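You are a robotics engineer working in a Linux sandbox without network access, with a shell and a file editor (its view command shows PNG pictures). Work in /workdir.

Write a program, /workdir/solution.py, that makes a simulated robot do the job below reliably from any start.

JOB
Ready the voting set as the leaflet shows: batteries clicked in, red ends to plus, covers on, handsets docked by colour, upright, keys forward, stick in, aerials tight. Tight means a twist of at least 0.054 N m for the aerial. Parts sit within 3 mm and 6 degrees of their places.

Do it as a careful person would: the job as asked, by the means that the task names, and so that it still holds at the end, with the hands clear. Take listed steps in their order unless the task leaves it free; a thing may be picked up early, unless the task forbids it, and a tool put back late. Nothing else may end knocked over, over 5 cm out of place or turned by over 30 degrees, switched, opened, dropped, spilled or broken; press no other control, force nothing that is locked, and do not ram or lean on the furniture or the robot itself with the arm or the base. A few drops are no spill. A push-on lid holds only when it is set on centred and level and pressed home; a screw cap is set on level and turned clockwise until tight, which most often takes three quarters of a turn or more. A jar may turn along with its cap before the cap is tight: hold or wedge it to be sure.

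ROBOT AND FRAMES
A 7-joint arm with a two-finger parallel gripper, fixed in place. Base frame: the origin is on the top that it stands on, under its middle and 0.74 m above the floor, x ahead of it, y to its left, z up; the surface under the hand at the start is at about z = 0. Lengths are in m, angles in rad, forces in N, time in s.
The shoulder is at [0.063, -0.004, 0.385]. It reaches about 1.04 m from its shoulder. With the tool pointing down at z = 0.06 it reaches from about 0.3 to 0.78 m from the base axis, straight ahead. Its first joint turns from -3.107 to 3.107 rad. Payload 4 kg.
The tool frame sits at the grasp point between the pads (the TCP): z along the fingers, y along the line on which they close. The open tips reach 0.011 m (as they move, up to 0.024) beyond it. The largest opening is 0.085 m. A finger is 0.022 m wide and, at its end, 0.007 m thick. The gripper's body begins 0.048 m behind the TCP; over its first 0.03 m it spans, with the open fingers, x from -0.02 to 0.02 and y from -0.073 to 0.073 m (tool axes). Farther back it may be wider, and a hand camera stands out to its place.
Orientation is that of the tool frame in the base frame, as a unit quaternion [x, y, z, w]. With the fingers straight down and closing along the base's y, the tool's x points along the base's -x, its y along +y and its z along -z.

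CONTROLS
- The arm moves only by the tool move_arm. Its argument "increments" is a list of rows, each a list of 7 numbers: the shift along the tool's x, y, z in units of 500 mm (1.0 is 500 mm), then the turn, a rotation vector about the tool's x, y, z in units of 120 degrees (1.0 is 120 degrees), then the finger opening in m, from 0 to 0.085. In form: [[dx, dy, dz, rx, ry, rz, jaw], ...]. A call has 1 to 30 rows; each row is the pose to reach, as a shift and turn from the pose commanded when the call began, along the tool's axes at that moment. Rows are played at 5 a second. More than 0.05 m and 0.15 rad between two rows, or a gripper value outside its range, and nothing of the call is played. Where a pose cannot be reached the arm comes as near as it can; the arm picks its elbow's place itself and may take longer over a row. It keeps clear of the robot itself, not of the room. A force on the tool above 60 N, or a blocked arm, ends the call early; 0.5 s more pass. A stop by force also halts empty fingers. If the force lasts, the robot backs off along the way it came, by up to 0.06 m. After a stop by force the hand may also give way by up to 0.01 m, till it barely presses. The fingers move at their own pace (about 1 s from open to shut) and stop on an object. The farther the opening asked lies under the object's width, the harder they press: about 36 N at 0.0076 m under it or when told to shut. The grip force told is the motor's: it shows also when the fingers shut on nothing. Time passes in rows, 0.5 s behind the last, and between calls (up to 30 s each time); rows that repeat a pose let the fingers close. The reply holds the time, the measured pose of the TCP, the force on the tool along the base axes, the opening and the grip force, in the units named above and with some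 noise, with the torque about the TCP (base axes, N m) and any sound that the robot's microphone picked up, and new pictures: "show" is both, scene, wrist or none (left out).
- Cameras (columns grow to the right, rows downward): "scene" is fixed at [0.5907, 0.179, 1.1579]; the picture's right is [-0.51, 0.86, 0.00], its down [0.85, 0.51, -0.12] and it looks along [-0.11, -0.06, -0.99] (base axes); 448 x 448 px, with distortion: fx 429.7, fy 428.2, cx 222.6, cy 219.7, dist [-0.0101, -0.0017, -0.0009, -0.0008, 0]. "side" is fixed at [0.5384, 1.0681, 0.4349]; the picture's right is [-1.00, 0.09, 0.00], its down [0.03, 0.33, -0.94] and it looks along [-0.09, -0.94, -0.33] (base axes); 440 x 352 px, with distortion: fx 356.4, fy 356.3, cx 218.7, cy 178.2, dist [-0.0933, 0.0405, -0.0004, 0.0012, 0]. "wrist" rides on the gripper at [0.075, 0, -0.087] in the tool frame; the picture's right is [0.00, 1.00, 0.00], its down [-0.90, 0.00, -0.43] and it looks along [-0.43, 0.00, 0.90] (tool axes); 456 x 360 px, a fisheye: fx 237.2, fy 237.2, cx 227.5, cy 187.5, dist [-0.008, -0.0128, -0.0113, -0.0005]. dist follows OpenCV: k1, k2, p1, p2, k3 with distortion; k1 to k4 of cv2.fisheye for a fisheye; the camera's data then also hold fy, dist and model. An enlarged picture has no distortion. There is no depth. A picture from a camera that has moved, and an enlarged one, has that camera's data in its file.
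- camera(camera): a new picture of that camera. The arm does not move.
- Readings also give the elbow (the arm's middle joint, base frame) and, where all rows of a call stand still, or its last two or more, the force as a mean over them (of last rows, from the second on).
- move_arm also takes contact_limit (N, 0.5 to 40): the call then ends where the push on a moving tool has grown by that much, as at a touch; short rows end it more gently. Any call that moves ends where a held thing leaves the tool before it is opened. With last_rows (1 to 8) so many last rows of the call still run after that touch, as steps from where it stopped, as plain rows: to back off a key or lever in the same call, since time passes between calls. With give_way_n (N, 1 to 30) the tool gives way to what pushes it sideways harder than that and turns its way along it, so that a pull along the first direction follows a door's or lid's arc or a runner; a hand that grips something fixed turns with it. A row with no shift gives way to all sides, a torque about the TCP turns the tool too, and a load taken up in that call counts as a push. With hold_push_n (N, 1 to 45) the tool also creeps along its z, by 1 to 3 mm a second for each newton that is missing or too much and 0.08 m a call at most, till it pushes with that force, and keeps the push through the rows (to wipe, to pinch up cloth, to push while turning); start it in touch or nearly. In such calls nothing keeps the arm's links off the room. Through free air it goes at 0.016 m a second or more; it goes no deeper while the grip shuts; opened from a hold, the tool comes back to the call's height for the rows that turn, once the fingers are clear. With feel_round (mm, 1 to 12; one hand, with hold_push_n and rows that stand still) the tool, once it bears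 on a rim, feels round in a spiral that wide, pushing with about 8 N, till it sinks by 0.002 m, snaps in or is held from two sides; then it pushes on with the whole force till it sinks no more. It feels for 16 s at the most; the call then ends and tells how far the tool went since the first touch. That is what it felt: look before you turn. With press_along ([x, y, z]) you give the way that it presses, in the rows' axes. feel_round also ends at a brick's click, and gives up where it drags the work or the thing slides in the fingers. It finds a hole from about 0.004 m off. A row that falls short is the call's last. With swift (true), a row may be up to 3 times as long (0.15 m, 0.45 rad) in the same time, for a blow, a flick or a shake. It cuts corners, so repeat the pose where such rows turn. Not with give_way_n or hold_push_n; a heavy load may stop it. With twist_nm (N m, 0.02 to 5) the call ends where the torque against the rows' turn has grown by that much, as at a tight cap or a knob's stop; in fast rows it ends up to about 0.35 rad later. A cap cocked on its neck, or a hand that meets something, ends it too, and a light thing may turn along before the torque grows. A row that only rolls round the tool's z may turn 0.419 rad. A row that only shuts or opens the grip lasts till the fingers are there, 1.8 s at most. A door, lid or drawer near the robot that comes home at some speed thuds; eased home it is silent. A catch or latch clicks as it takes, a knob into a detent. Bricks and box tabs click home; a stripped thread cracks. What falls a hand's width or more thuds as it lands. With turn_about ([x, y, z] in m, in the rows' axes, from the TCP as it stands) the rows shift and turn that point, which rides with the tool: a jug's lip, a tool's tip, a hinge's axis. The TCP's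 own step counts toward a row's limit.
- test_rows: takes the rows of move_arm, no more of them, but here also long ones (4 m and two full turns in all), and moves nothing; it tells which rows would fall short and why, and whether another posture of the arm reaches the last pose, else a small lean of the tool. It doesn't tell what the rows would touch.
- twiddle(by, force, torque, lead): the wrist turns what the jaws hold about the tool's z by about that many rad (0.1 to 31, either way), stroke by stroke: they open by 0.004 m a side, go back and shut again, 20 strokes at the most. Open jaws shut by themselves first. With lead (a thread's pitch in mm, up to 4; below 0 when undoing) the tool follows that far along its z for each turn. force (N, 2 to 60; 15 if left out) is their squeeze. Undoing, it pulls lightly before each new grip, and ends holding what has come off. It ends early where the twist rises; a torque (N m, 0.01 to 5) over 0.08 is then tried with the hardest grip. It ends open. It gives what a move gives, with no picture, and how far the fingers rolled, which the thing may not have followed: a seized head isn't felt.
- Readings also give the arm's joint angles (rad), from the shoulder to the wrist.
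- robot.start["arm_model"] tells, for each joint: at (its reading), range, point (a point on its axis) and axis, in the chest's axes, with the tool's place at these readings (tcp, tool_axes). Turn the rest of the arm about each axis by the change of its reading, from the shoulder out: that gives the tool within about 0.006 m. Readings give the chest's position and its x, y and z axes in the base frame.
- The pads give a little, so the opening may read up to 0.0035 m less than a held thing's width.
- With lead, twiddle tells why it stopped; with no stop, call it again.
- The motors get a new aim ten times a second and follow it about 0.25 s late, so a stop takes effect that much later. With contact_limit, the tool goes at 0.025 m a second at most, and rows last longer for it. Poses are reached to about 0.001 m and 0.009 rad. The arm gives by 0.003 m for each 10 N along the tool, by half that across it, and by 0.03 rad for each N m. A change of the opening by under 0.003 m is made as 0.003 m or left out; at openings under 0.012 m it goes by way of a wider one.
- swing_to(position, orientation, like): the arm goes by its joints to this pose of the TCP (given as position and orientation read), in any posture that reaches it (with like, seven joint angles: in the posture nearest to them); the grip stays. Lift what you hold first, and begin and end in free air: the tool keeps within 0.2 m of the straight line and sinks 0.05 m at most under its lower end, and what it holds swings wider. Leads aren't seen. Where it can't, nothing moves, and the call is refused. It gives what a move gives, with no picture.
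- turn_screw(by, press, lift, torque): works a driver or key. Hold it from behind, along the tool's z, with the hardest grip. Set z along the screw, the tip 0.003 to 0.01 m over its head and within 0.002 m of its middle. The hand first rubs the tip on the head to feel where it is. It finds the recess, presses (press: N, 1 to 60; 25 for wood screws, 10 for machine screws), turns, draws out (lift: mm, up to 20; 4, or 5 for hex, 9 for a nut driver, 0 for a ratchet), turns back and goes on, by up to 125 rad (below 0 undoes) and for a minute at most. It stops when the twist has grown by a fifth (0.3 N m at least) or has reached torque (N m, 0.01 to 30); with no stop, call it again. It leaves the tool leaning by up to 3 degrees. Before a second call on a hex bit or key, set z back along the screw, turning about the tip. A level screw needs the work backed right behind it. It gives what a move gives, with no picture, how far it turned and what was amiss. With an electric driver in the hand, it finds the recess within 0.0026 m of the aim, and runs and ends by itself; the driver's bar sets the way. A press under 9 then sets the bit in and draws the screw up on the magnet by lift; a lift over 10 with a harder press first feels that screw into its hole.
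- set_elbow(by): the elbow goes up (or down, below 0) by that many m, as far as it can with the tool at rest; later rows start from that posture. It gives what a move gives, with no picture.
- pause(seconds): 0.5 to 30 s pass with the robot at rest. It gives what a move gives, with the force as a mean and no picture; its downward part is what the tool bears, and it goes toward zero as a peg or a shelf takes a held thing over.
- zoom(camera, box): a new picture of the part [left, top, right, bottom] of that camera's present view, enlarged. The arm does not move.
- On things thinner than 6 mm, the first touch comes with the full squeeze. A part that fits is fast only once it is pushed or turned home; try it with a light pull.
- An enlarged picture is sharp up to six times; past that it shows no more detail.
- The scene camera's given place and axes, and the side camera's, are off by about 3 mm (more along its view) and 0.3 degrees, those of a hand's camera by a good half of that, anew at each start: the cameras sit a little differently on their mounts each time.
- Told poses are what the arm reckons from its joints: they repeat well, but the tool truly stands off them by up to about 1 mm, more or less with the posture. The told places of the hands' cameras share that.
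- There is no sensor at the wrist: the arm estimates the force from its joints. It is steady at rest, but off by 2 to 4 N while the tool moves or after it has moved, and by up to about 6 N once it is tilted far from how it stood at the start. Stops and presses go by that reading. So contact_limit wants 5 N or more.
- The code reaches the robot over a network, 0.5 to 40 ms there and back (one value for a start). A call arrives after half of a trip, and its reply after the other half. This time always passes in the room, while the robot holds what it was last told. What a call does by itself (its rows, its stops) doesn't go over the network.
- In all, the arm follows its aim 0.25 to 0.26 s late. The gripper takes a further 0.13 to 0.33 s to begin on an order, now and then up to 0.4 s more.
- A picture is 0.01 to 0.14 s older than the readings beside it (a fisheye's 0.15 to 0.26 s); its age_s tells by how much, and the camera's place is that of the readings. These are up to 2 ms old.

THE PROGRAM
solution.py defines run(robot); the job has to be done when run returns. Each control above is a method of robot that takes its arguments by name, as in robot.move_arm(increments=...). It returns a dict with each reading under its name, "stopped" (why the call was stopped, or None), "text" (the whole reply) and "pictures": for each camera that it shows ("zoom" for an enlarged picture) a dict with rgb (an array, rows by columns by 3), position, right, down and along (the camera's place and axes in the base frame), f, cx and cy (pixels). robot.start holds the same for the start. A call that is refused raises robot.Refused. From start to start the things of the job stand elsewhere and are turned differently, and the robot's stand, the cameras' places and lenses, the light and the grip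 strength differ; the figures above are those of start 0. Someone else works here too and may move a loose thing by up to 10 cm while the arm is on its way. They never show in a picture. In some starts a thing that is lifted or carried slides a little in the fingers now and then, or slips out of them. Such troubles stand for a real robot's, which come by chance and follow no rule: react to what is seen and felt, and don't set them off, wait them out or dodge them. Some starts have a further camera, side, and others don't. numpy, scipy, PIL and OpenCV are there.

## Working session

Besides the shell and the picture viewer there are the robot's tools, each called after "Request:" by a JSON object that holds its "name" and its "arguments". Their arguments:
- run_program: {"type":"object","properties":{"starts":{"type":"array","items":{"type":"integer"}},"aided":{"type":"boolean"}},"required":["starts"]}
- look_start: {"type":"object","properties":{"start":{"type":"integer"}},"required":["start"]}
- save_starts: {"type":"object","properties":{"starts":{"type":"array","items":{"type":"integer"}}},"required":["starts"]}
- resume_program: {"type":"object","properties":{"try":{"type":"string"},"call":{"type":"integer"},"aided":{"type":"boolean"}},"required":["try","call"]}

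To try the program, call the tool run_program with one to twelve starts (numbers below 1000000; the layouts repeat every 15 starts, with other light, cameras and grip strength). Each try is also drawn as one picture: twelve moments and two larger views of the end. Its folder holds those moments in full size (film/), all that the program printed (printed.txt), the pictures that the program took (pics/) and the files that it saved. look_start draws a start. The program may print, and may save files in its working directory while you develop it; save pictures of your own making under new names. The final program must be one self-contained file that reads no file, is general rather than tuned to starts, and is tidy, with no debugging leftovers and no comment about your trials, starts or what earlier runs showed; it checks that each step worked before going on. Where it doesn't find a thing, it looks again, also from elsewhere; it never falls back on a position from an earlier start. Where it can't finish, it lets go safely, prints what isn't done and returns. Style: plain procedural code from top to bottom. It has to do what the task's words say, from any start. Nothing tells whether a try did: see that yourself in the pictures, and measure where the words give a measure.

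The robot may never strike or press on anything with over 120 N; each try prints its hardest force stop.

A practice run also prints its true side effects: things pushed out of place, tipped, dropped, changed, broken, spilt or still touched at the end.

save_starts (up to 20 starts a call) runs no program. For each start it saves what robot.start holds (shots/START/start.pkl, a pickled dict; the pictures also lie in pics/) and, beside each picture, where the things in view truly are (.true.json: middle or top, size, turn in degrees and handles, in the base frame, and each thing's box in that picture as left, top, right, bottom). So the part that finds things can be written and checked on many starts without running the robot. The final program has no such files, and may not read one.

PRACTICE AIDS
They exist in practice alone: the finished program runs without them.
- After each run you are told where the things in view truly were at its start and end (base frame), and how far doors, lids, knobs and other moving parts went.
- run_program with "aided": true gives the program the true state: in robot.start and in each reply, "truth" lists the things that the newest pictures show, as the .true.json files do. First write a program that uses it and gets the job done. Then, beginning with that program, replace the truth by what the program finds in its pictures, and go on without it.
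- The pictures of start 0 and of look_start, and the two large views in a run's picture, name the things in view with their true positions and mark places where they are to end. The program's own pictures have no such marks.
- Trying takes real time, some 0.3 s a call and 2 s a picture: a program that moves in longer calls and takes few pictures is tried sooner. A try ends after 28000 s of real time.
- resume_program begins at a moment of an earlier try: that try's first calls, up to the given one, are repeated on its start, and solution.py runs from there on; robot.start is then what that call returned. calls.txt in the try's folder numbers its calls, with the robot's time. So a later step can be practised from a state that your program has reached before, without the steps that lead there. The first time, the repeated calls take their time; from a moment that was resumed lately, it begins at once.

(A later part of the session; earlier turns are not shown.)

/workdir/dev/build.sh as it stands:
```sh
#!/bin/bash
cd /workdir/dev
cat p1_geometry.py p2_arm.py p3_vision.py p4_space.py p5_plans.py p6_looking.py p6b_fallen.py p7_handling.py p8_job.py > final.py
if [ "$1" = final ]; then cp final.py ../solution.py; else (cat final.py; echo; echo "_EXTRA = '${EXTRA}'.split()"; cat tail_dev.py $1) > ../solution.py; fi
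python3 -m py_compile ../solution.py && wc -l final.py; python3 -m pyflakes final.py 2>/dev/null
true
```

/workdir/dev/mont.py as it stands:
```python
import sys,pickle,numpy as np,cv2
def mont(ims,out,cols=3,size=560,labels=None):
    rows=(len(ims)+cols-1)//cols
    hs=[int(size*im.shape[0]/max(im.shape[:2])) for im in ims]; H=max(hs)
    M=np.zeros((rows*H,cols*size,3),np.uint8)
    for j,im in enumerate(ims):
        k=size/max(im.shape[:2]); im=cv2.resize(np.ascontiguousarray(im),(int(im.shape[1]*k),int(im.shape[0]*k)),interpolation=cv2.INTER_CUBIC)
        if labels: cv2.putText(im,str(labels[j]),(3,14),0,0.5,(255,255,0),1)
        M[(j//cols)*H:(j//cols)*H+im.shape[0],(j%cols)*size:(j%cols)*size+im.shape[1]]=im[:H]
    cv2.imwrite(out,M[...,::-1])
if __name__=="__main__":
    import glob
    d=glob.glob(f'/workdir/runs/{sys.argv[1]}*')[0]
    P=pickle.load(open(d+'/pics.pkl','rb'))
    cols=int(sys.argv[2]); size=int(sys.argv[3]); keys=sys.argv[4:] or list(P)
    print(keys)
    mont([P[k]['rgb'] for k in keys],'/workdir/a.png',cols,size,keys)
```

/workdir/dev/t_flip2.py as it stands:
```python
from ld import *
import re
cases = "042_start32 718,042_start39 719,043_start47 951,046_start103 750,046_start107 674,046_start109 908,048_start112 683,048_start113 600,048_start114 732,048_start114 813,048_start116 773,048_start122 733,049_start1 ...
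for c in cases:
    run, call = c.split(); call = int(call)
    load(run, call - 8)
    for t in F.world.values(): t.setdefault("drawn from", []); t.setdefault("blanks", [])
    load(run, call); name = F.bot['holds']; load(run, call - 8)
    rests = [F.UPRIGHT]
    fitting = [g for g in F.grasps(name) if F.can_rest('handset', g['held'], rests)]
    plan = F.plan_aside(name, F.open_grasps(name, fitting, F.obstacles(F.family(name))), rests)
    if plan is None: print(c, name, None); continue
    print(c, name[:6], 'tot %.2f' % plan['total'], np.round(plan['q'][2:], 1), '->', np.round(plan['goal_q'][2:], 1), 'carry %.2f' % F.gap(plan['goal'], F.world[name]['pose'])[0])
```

```bash
cd /workdir/dev; cat p5_plans.py; diff p5_plans.py old1/p5_before_flip.py
```

```text
# ---------------------------------------------------------------- keeping track

def add(name, kind, colour=None):
    """Enters a thing. It is "home" once fitted, "unsure" till it is looked for, "odd" if not flat on the table."""
    world[name] = {"kind": kind, "colour": colour, "pose": None, "last": None, "on": None, "home": False,
                   "unsure": False, "odd": False, "top known": False, "balked": 0, "blanks": [], "drawn from": []}


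def put(name, T, on=None):
    """Records where a thing is and what carries it; what it carries itself goes along."""
    world[name].update(pose=T, last=T, on=on, seat=inverse(world[on]["pose"]) @ T if on else None)
    if not world[name]["unsure"]:
        world[name]["trusted"] = T
    for other, thing in world.items():
        if thing["on"] == name:
            put(other, T @ thing["seat"], name)


def put_home(name, T, on):
    world[name].update(home=True, odd=False, unsure=False)
    put(name, T, on)


def forget(name):
    for member in family(name):
        world[member]["pose"] = None


def family(name):
    return [name] + [member for other in world if name and world[other]["on"] == name for member in family(other)]


def names(kind):
    return [name for name, thing in world.items() if thing["kind"] == kind]


def model_of(name):
    thing = world[name]
    is_open = thing["kind"] == "handset" and not world[f"{thing['colour']} cover"]["home"]
    return "open handset" if is_open else thing["kind"]


def shape_of(name):
    return SHAPES[model_of(name)]


def body_of(name):
    return placed(shape_of(name), world[name]["pose"])


def extent(name):
    """The heights of a thing's lowest and highest point."""
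    T = world[name]["pose"]
    half = np.abs(T[2, :3]) @ HALF[world[name]["kind"]]
    return T[2, 3] - half, T[2, 3] + half


def stands(name):
    return abs(world[name]["pose"][2, np.argmax(HALF[world[name]["kind"]])]) > 0.9


# ---------------------------------------------------------------- choosing grasps and places

RISE = 0.06
GRIP_DEPTHS = {"handset": (0.025, 0.014), "cover": (0.02,), "stick": (0.022, 0.015), "aerial": (0.028,),
               "battery": (0.02,)}


def grasps(name):
    """Ways to take a thing as it rests, the plainest first: the tool's pose, the thing's pose in it, the width."""
    T, kind = levelled(world[name]["pose"]), world[name]["kind"]
    tilt = world[name]["pose"] @ inverse(T)
    half, up = HALF[kind], np.argmax(np.abs(T[2, :3]))
    bottom, top = T[2, 3] - half[up], T[2, 3] + half[up]
    sides = [(np.arctan2(T[1, k], T[0, k]), 2 * half[k], half[3 - up - k]) for k in range(3) if k != up]
    if kind == "aerial" and stands(name):
        sides = [(sides[0][0] + a * DEG, 0.014, 0) for a in range(0, 180, 15)]
    found = []
    for (across, width, length), side in itertools.product(sides, (90 * DEG, -90 * DEG)):
        if width > 0.07:
            continue
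        spare = length - 0.016
        offsets = (0, spare, -spare) if spare > 0.005 else (0,)
        if model_of(name) == "open handset" and up == 1:
            offsets = offsets[1:]
        pitches = np.array((0, 15, -15, 30, -30, 45, -45, 57, -57)) * DEG
        for offset, pitch, depth in itertools.product(offsets, pitches, GRIP_DEPTHS[kind]):
            anchor = apply(flat(*T[:2, 3], top - depth + 0.008, across + side), (offset, 0, 0))
            gripped = 0.011 if kind == "aerial" and apply(inverse(T), anchor)[2] > 0.015 else width
            tool = hand_down(anchor, across + side, pitch) @ shift(z=0.008 - tip_reach(gripped))
            pads = np.vstack([pad(gripped + spread, k)[0] for spread in (0, 0.016) for k in (1, -1)])
            tool[2, 3] += max(0, bottom + (0.0043 if top - bottom > 0.012 else 0.003)
                              - apply(tool, pad(gripped, 1)[0])[:, 2].min())
            tool = tilt @ tool
            tool[2, 3] += max(0, 0.002 - apply(tool, pads)[:, 2].min())
            cost = np.arccos(min(1, -tool[2, 2])) + 0.3 * bool(offset) + 0.6 * (depth < GRIP_DEPTHS[kind][0])
            cost += 0.6 * (kind in ("battery", "stick") and width > 0.02) + 0.2 * (width > 0.06)
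            cost += 1.5 * (kind == "stick") * np.arccos(np.clip(-tool[:3, 2] @ T[:3, 2], 0, 1))
            if tool[2, 2] < -0.45:
                found.append(dict(tool=tool, held=inverse(tool) @ world[name]["pose"], width=gripped, pitch=pitch,
                                  offset=offset, cost=cost))
    return sorted(found, key=lambda grasp: grasp["cost"])


def passable(paths, balls, boxes):
    """For rows of tool poses to be passed in a straight line: the posture at the first, and a cost."""
    paths = np.array(paths)
    steps = np.concatenate([paths[:, :-1] * (1 - t) + paths[:, 1:] * t for t in np.linspace(0, 1, 4)], 1)
    free = room(steps, balls, boxes).reshape(len(paths), -1).min(1)
    large = balls[balls[:, 3] > 0.01]
    free = np.minimum(free, height(steps, large).reshape(len(paths), -1).min(1) - 0.003)
    first, cost = np.zeros((len(paths), 7)), np.where(free > 0.0015, 100 * np.maximum(0.008 - free, 0), np.inf)
    i = np.flatnonzero(cost < np.inf)
    if len(i):
        first[i], effort = postures(paths[i, 0])
        q = first[i]
        for k in range(paths.shape[1]):
            q, reached = solve(paths[i, k], q)
            effort = np.where(reached & (arm_room(q, boxes) > 0.005), np.maximum(effort, strain(q)), np.inf)
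        cost[i] += effort
    return first, cost


def way_out(name, grasp, boxes):
    """Shifts that lift a gripped thing clear: straight up, or first out from under the robot's stand."""
    back = -unit(grasp["tool"][:3, 2] * [1, 1, 0]) * (grasp["pitch"] != 0)
    hand, load = hand_balls(grasp["width"]), thing_balls(world[name]["kind"], grasp["held"])
    around = STAND if world[name]["odd"] else obstacles(family(name) + [world[name]["on"]])
    for way in [[0.06 * Z]] + [[z * Z, z * Z + 0.06 * back, 0.06 * Z + 0.08 * back] for z in (0.03, 0.012)]:
        stops = [moved(grasp["tool"], v) for v in way]
        tools = [between(a, b, t) for a, b in zip([grasp["tool"]] + stops, stops) for t in (0.34, 0.67, 1)]
        if room(tools, hand, boxes).min() > 0.001 and room(tools[1:], load, around).min() > 0.002:
            if solve(stops[-1:], grasp["q"][None])[1][0]:
                return way
    return None


def open_grasps(name, options, boxes):
    """Those of the grasps that the arm can get to and lift the thing from, the easiest first."""
    thing, found = world[name], []
    core = [(thing["pose"], HALF[thing["kind"]] - 0.004)]
    if thing["odd"]:
        boxes = [(moved(T, -0.003 * Z), half) for T, half in boxes]
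    for width in {option["width"] for option in options}:
        batch = [option for option in options if option["width"] == width]
        paths = [[option["tool"] @ shift(z=-0.055), option["tool"]] for option in batch]
        openings = (width + 0.016, width + 0.008)
        firsts, costs = zip(*[passable(paths, hand_balls(opening), boxes + core) for opening in openings])
        costs = np.array(costs) + [[0], [0.4]]
        for i, (option, k) in enumerate(zip(batch, costs.argmin(0))):
            if costs[k, i] < np.inf:
                cost = option["cost"] + costs[k, i] + 0.1 * np.abs(firsts[k][i] - bot["joints"]).max()
                cost += sum(np.all(np.less(gap(option["tool"], miss), (0.008, 0.2))) for miss in bot["misses"])
                found.append(dict(option, opening=openings[k], hover=paths[i][0], q=firsts[k][i], cost=cost))
    found = [dict(grasp, way=way_out(name, grasp, boxes)) for grasp in sorted(found, key=lambda g: g["cost"])[:40]]
    return [grasp for grasp in found if grasp["way"]]


def best_pair(options, goals, boxes):
    """The cheapest of the grasps together with one of the goals (pose, cost) that it can bring the thing to."""
    best = None
    for width in {option["width"] for option in options}:
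        pairs = [(option, goal, extra) for option in options if option["width"] == width for goal, extra in goals]
        tools = [goal @ inverse(option["held"]) for option, goal, _ in pairs]
        pairs = [(*pair, tool) for pair, tool in zip(pairs, tools) if tool[2, 2] < -0.45]
        if not pairs:
            continue
        paths = [[moved(tool, RISE * Z), tool] for *_, tool in pairs]
        first, cost = passable(paths, hand_balls(width + 0.008), boxes)
        kept = wrist_kept(first, np.array([option["q"] for option, *_ in pairs]))
        cost += 3 * np.maximum(strain(kept) - strain(first), 0)
        for (option, goal, extra, tool), q, c in zip(pairs, kept, cost):
            c += option["cost"] + extra + 0.08 * np.abs(q - option["q"]).max()
            if c < (best["total"] if best else np.inf):
                best = dict(option, goal=goal, goal_q=q, total=c)
    return best


def free_spots(name):
    """Places on the table with room round them for a thing, the handiest first."""
    radius = HALF[world[name]["kind"]].max()
    spots = bot["table"]
    reach = np.linalg.norm(spots[:, :2] - bot["points"][1, :2], axis=1)
    spots, reach = spots[(reach > 0.32) & (reach < 0.66)], reach[(reach > 0.32) & (reach < 0.66)]
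    free = distance(spots[:, None] + np.outer((0.005, 0.07), Z), radius, obstacles(family(name)) + bot["bumps"])
    loose = [thing["pose"][:3, 3] for other, thing in world.items() if other == name
             or thing["kind"] in RESTS and thing["pose"] is not None and thing["on"] is None]
    cost = 40 * np.maximum(0.06 - free, 0) + 8 * np.maximum(np.abs(reach - 0.48) - 0.08, 0)
    cost += 6 * np.maximum(0.08 - inland(spots), 0) + np.linalg.norm(spots - world[name]["pose"][:3, 3], axis=1)
    cost += 2 * np.linalg.norm(spots[:, None] - loose, axis=2).mean(1)
    chosen = []
    for place in spots[np.argsort(cost)[:200]][free[np.argsort(cost)[:200]] > 0.015]:
        if all(np.linalg.norm(place - other) > 0.06 for other in chosen):
            chosen.append(place)
    return chosen[:8]


def can_rest(kind, held, rests):
    """Whether a thing held like this can be set down in one of these attitudes, with the hand above the table."""
    tools = np.array([resting(kind, how, 0, 0, 0, 0) @ inverse(held) for how in rests])
    balls = hand_balls(0.04)
    return np.any((tools[:, 2, 2] < -0.45) & (height(tools, balls[balls[:, 3] > 0.01]) > 0.0045))


def plan_aside(name, options, rests, next_grip=None):
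    """A grasp and a free place at which to set the thing down in one of the given attitudes, handy for a next grip."""
    kind, boxes = world[name]["kind"], obstacles(family(name))
    for place in free_spots(name) if options else ():
        goals = [resting(kind, how, *place, yaw * DEG) for how in rests for yaw in range(0, 360, 30)]
        costs = np.zeros(len(goals))
        if next_grip is not None:
            paths = [[goal @ inverse(next_grip) @ shift(z=z) for z in (-0.055, 0)] for goal in goals]
            costs = 2 * passable(paths, hand_balls(0.066), boxes)[1]
        plan = best_pair(options[:10], list(zip(goals, costs)), boxes)
        if plan:
            return plan
    return None


def drag_cost(name, v):
    """How little a thing would gain from being drawn by v: in ease of gripping, or in nearness to a free place."""
    thing = world[name]
    end, axis = thing["pose"][:3, 3] + v, thing["pose"][:3, np.argmax(HALF[thing["kind"]])]
    grips = sorted(grasps(name), key=lambda grasp: abs(grasp["pitch"]) + grasp["cost"])[:12]
    paths = [[moved(grasp["tool"], v) @ shift(z=z) for z in (-0.055, 0)] for grasp in grips]
    gripping = passable(paths, hand_balls(grips[0]["width"] + 0.024), obstacles(family(name)))[1].min()
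    cost = min(gripping + 12 * np.linalg.norm(v), 5)
    cost += 10 * min((np.linalg.norm(end - place) for place in free_spots(name)), default=0)
    cost += 2 * sum(np.linalg.norm(end - place) < 0.03 for place in thing["drawn from"])
    return cost + 30 * abs(np.cross(v, axis)[2]) * (thing["kind"] in ("battery", "aerial"))


def plan_drag(name, boxes):
    """A way to draw a thing along with closed fingers: the tool's poses, the first posture and the shift."""
    T, kind = world[name]["pose"], world[name]["kind"]
    axis = T[:3, np.argmax(HALF[kind])]
    ways = np.array([length * turn(Z, np.arctan2(axis[1], axis[0]) + a * DEG)[:3, 0]
                     for a in range(0, 360, 30) for length in (0.025, 0.05, 0.09)])
    stops = [[moved(T, v * k) for k in (0, 0.25, 0.5, 0.75, 1)] for v in ways]
    free = room(stops, thing_balls(kind), obstacles(family(name))).reshape(len(ways), -1)
    ways = ways[(free.min(1) > min(free[0, 0], 0.002) - 0.003) & (inland(T[:3, 3] + ways) > -0.03)]
    dice = np.random.default_rng(0)
    leans = dice.normal(0, (np.pi, 0.4, 0.2), (800, 3))
    points = T[:3, 3] + np.outer(dice.uniform(-0.5, 0.5, 800), axis * HALF[kind].max())
    points += dice.normal(0, 0.003, points.shape)
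    tools = np.array([hand_down((*point[:2], extent(name)[1]), *lean) @ shift(z=-tip_reach(0))
                      for point, lean in zip(points, leans)])
    effort = passable([[tool @ shift(z=-RISE), moved(tool, 0.004 * Z)] for tool in tools], hand_balls(0), boxes)[1]
    extra = 2 * np.linalg.norm(leans[:, 1:], axis=1) + 60 * np.linalg.norm(points - T[:3, 3], axis=1)
    chosen = np.argsort(effort + extra)[:min(80, np.sum(effort < np.inf))]
    for v in sorted(ways, key=lambda v: drag_cost(name, v)) if len(chosen) else ():
        paths = [[tool @ shift(z=-RISE), moved(tool, 0.004 * Z), moved(tool, v), moved(tool, v) @ shift(z=-RISE)]
                 for tool in tools[chosen]]
        q, cost = passable(paths, hand_balls(0), boxes)
        k = np.argmin(cost + extra[chosen])
        if cost[k] < np.inf:
            return paths[k], q[k], v
    return None


def attitude(T):
    """How a thing in this pose rests, apart from its place and heading."""
    if T is None:
        return LEVEL
    k = np.argmax(np.abs(T[2, :3]))
    up, ahead = np.eye(3)[k] * np.sign(T[2, k]), np.eye(3)[(k + 1) % 3]
    return pose(np.array([ahead, np.cross(up, ahead), up]))
172,174c172
<         kept = wrist_kept(first, np.array([option["q"] for option, *_ in pairs]))
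<         cost += 3 * np.maximum(strain(kept) - strain(first), 0)
<         for (option, goal, extra, tool), q, c in zip(pairs, kept, cost):
---
>         for (option, goal, extra, tool), q, c in zip(pairs, first, cost):
```

```bash
cd /workdir/dev; cat ld.py; python3 - <<'E'
import re
s=open('t_flip2.py').read()
s=s.replace("042_start32 718,042_start39 719,043_start47 951,","")
open('t_flip2.py','w').write(s)
E
time python3 t_flip2.py 2>&1 | tail -30; cat t_flip.py
```

```text
import pickle, sys, numpy as np
sys.path.insert(0, '/workdir/dev')
import final as F
def load(run, call):
    import glob; f = open(glob.glob(f'/workdir/runs/{run}*')[0] + '/states.pkl', 'rb'); best = None
    while True:
        try:
            s = pickle.load(f); c = pickle.load(f)
        except Exception: break
        if c > call: break
        best = s, c
    (b, w), c = best
    F.bot.clear(); F.bot.update(b); F.world.clear(); F.world.update(w)
    return c
def show(T):
    return "None" if T is None else "[" + " ".join(f"{v:.1f}" for v in np.r_[T[:3, 3] * 1000, F.rotvec(T) / F.DEG]) + "]"
import glob, cv2, os
def fits(run):
    f = open(glob.glob(f'/workdir/runs/{run}*')[0] + '/fits.pkl', 'rb'); out = []
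    while True:
        try: out.append(pickle.load(f))
        except Exception: return out
def repic(rec, width=None):
    raw, name, T, gain, tool = rec
    pic = F.prepared(raw, gain); pic['pose'] = raw['pose']
    if width is None: pic['seen'] = raw['seen']
    else: F.hide(pic, F.placed(F.fingers(width), tool), 4)
    return pic
def overlay(pic, layers, T, gamma=1):
    im = np.clip(255 * (pic["image"] / 255) ** gamma * (0.6 + 0.4 * pic["seen"][..., None]), 0, 255).astype(np.uint8)
    for shape, _ in layers:
        s, n, b = F.outline(pic, shape, T)
        for u in F.project(pic, F.apply(T, s)) + n * b[:, None] if len(s) else ():
            cv2.circle(im, tuple(int(v) for v in np.round(np.clip(u, -999, 999) * 8)), 5, (255, 0, 255), -1, cv2.LINE_AA, 3)
    return im
from mont import mont
def view(ims, cols=3, size=420, labels=None):
    if os.path.exists('a.png'): os.remove('a.png')
    mont(ims, 'a.png', cols, size, labels)

def falls(run):
    f = open(glob.glob(f'/workdir/runs/{run}*')[0] + '/falls.pkl', 'rb')
    while True:
        try: pics, name, spots, state, truth = pickle.load(f)
        except Exception: return
        for pic in pics:
            pic['image'] = pic['image'].astype(np.float32); pic['seen'] = pic['seen'].astype(np.float32)
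            pic['hsv'] = cv2.cvtColor(pic['image'] + 3, cv2.COLOR_RGB2HSV); pic['maps'] = {}
        b, w = pickle.loads(state)
        F.bot.clear(); F.bot.update(b); F.world.clear(); F.world.update(w)
        yield pics, name, spots.astype(float), truth
def err(name, T, truth):
    if T is None or truth is None: return "None"
    k = F.world[name]['kind']
    dy = (F.yaw_of(T) / F.DEG - truth['yaw'] + 90) % 180 - 90
    tilt = np.arccos(np.clip(T[2, 2], -1, 1)) / F.DEG if k != 'battery' else np.arcsin(abs(T[2, 0])) / F.DEG
    return '(%5.1f %5.1f %5.1f y%4.0f t%4.0f)' % (*(T[:3, 3] - truth['centre']) * 1000, dy, tilt)
def rawpic(run, name):
    import json
    d = glob.glob(f'/workdir/runs/{run}*')[0] + '/pics/' + name
    raw = json.load(open(d + '.json')); raw['rgb'] = cv2.imread(d + '.png')[..., ::-1].copy()
    return {k: np.array(v) if isinstance(v, list) else v for k, v in raw.items()}
046_start103 750 green  tot 1.16 [0.6 1.3 0.2 0.9 1.1] -> [ 0.3  2.2 -0.4 -0.6 -0.3] carry 0.06
046_start107 674 green  tot 1.46 [-0.3  2.2 -0.2 -0.5 -2.6] -> [ 0.7  1.5  0.4  1.  -2.2] carry 0.05
046_start109 908 blue h tot 1.04 [-0.3  0.9 -0.1  1.3 -0.8] -> [ 0.8  1.8  0.6  0.5 -2.2] carry 0.05
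048_start112 683 orange tot 1.00 [-0.4  1.4 -0.2  0.9 -1. ] -> [ 0.8  1.3  0.3  1.  -2.1] carry 0.08
048_start113 600 orange tot 1.18 [-0.4  0.9 -0.1  1.5 -0.6] -> [ 0.6  0.9  0.1  1.4 -2.1] carry 0.17
048_start114 732 green  tot 0.95 [-0.4  2.2 -0.1 -0.4  0.6] -> [0.7 1.5 0.4 0.9 0.9] carry 0.05
048_start114 813 blue h tot 1.31 [-0.5  2.2 -0.2 -0.4 -2.3] -> [ 0.7  1.7  0.5  0.8 -2.3] carry 0.05
048_start116 773 green  tot 1.54 [-0.5  2.3 -0.2 -0.5 -2.3] -> [ 0.7  1.8  0.6  0.7 -2.4] carry 0.05
048_start122 733 green  tot 1.40 [-0.3  2.2 -0.1 -0.5 -2.6] -> [ 0.7  1.6  0.4  0.9 -2.3] carry 0.05
049_start124 814 blue h tot 1.03 [-0.3  0.9 -0.1  1.3 -0.8] -> [ 0.8  1.8  0.6  0.5 -2.2] carry 0.05
049_start127 629 orange tot 0.99 [-0.4  1.5 -0.2  0.9 -1. ] -> [ 0.7  1.3  0.3  1.  -2.1] carry 0.08
049_start131 701 green  tot 1.53 [-0.5  2.3 -0.2 -0.5 -2.3] -> [ 0.7  1.8  0.6  0.7 -2.4] carry 0.05
049_start133 786 green  tot 1.15 [0.6 1.3 0.2 0.9 1.1] -> [ 0.3  2.2 -0.4 -0.6 -0.2] carry 0.05
049_start134 636 orange tot 1.34 [-0.4  2.1 -0.3  0.4  2.4] -> [0.8 1.5 0.4 0.8 1. ] carry 0.30
import glob,re,numpy as np
n=0;bad=[]
for p in sorted(glob.glob('/workdir/runs/04[2-9]*/log.txt')):
    L=open(p).read().split('\n')
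    for i,l in enumerate(L):
        if 'low way len' in l:
            q=np.array(eval(l.split(' q ')[1]))
            f=next((k for k in L[i+1:i+3] if 'followed' in k),None)
            if not f: continue
            r=np.array(eval(f.split(' q ')[1])); miss=float(f.split('miss ')[1].split()[0]); n+=1
            if abs(r[6])>2.75 or abs(r[4]-q[4])>2 or miss>0.005 or any('left the tool' in k for k in L[i+1:i+2]) and 0:
                if not 'left the tool' in L[i+1]: bad.append((p.split('/')[-2],l.split()[1],q.tolist(),r.tolist(),miss))
print(n,len(bad))
for b in bad: print(*b)
print(sum('NO LOW WAY' in l for p in glob.glob('/workdir/runs/04[6-9]*/log.txt') for l in open(p)))
real	0m9.054s
user	0m6.802s
sys	0m0.457s
```

```bash
cd /workdir/dev; ./build.sh; cat sm.sh; cat tail_dev.py | head -120
```

```text
2528 final.py
#!/bin/bash
# sm.sh RUN... : summary of steps and troubles
for r in "$@"; do d=$(ls -d /workdir/runs/$r*|head -1); echo "== $d"
grep -E -e "^ *[0-9.]+ c[0-9]+ +(move_aside|trouble|REFUSED|moved|Traceback|end|shift_dock)" -e '!! [a-z]' -e "Error" $d/log.txt | sed -e 's/-0\.0\b/0/g' -e 's/ 0\.0\b/ 0/g' -e 's/; the commanded pose.*measured o//' -e 's/^ *//' -e 's/  */ /g' -e 's/stopped in row [0-9]*: //' | cut -c1-${W:-130}; done


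# ================================================================ development logging
import pickle, traceback, time, functools
_log = open("log.txt", "w")
_state = {"depth": 0, "n": 0, "clock": 0, "calls": 0}


def log(*a):
    _log.write(f"{_state['clock']:7.1f} c{_state['calls']:<5d} " + " " * _state["depth"] + " ".join(str(x) for x in a) + "\n")
    _log.flush()


def show(T):
    return "None" if T is None else "[" + " ".join(f"{v:.1f}" for v in np.r_[T[:3, 3] * 1000, rotvec(T) / DEG]) + "]"


def _brief(v):
    if isinstance(v, np.ndarray):
        return show(v) if v.shape == (4, 4) else str(np.round(v, 4).tolist()) if v.size < 8 else "arr"
        return "{" + " ".join(f"{k}={v[k]:.3f}" for k in ("pitch", "offset", "width", "opening", "cost", "total") if k in v) + "}"
    if isinstance(v, float):
        return f"{v:.4f}"
    return "fn" if callable(v) else "list" if isinstance(v, list) and v and not isinstance(v[0], str) else str(v)


def _trace(name, result=True):
    inner = globals()[name]

    def outer(*a, **k):
        log(name, *map(_brief, a))
        _state["depth"] += 1
        try:
            r = inner(*a, **k)
            if r is not None and result:
                log("->", _brief(r))
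            return r
        finally:
            _state["depth"] -= 1
    globals()[name] = outer


for _n in ("survey take line_up press feel_in set_down move_aside press_home "
           "calibrate trouble let_go examine").split() + _EXTRA:
    _trace(_n)
_note = note


def note(reply, still=False):
    _state["clock"] = reply["clock"]
    _note(reply, still)
    heard = [l for l in reply["text"].split("\n") if l.startswith(("heard", "fingers rolled"))]
    if reply["stopped"] or heard:
        log("!!", (reply["stopped"] or "")[:110], heard, "z", round(reply["position"][2] * 1000, 1), "F", reply["force"], "w", reply["width"])
    _all.write(f"{reply['clock']} c{_state['calls']} {show(bot['tool'])} F {reply['force']} M {reply['torque']} w {reply['width']} {reply['grip_force']} q {reply['joint angles']}\n")
    return reply


_all = open("all.txt", "w")
_fit = fit
_fits = []


def fit(layers, T, slack, axes=LEVEL, reaches=(12, 7, 4, 2.5, 2)):
    T2, share = _fit(layers, T, slack, axes, reaches)
    _fits.append((layers[0][0], [l[1:] for l in layers], T, T2, share))
    del _fits[:-60]
    return T2, share


def _draw_fit(what, name):
    if not _fits:
        return
    now = world[name]["pose"] if name else None
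    pic, layers, T, T2, share = next((f for f in _fits if f[3] is now), max(_fits, key=lambda f: f[4]))
    _state["n"] += 1
    im = np.clip(pic["image"] * (0.6 + 0.4 * pic["seen"][..., None]), 0, 255).astype(np.uint8)
    for shape, _ in layers:
        s, n, b = outline(pic, shape, T2)
        for u in project(pic, apply(T2, s)) + n * b[:, None] if len(s) else ():
            cv2.circle(im, tuple(int(v) for v in np.round(np.clip(u, -999, 999) * 8)), 5, (255, 0, 255), -1, cv2.LINE_AA, 3)
    cv2.imwrite(f"f{_state['n']:03d}.jpg", im[..., ::-1])
    pickle.dump(({k: v for k, v in pic.items() if k not in ("image", "hsv", "maps")}, name, _fits[0][2], bot["gain"], bot["tool"]), _pics)
    log(f"{what} f{_state['n']:03d}", name, "d", show(inverse(_fits[0][2]) @ T2), f"share {share:.2f}", "at", show(T2))


_pics = open("fits.pkl", "wb")


def _watch(fn):
    inner = globals()[fn]

    def outer(*a, **k):
        name = a[0] if a else bot["holds"]
        _fits.clear()
        try:
            return inner(*a, **k)
        finally:
            _draw_fit(fn, name)
    globals()[fn] = outer


for _n in ("regard", "locate", "calibrate"):
    _watch(_n)
_spot = spot


def spot(pic, wanted):
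    r = _spot(pic, wanted)
    _state["n"] += 1
    im = np.clip(pic["image"] * (0.6 + 0.4 * pic["seen"][..., None]), 0, 255).astype(np.uint8)
    for name, thing in world.items():
        if thing["pose"] is not None and name not in r:
            for P, _ in body_of(name):
                cv2.polylines(im, [cv2.convexHull(project(pic, P).astype(np.int32))], True, (255, 0, 255), 1)
    cv2.imwrite(f"f{_state['n']:03d}.jpg", im[100:-100, 100:, ::-1])
    log(f"overview f{_state['n']:03d}")
    return r
```

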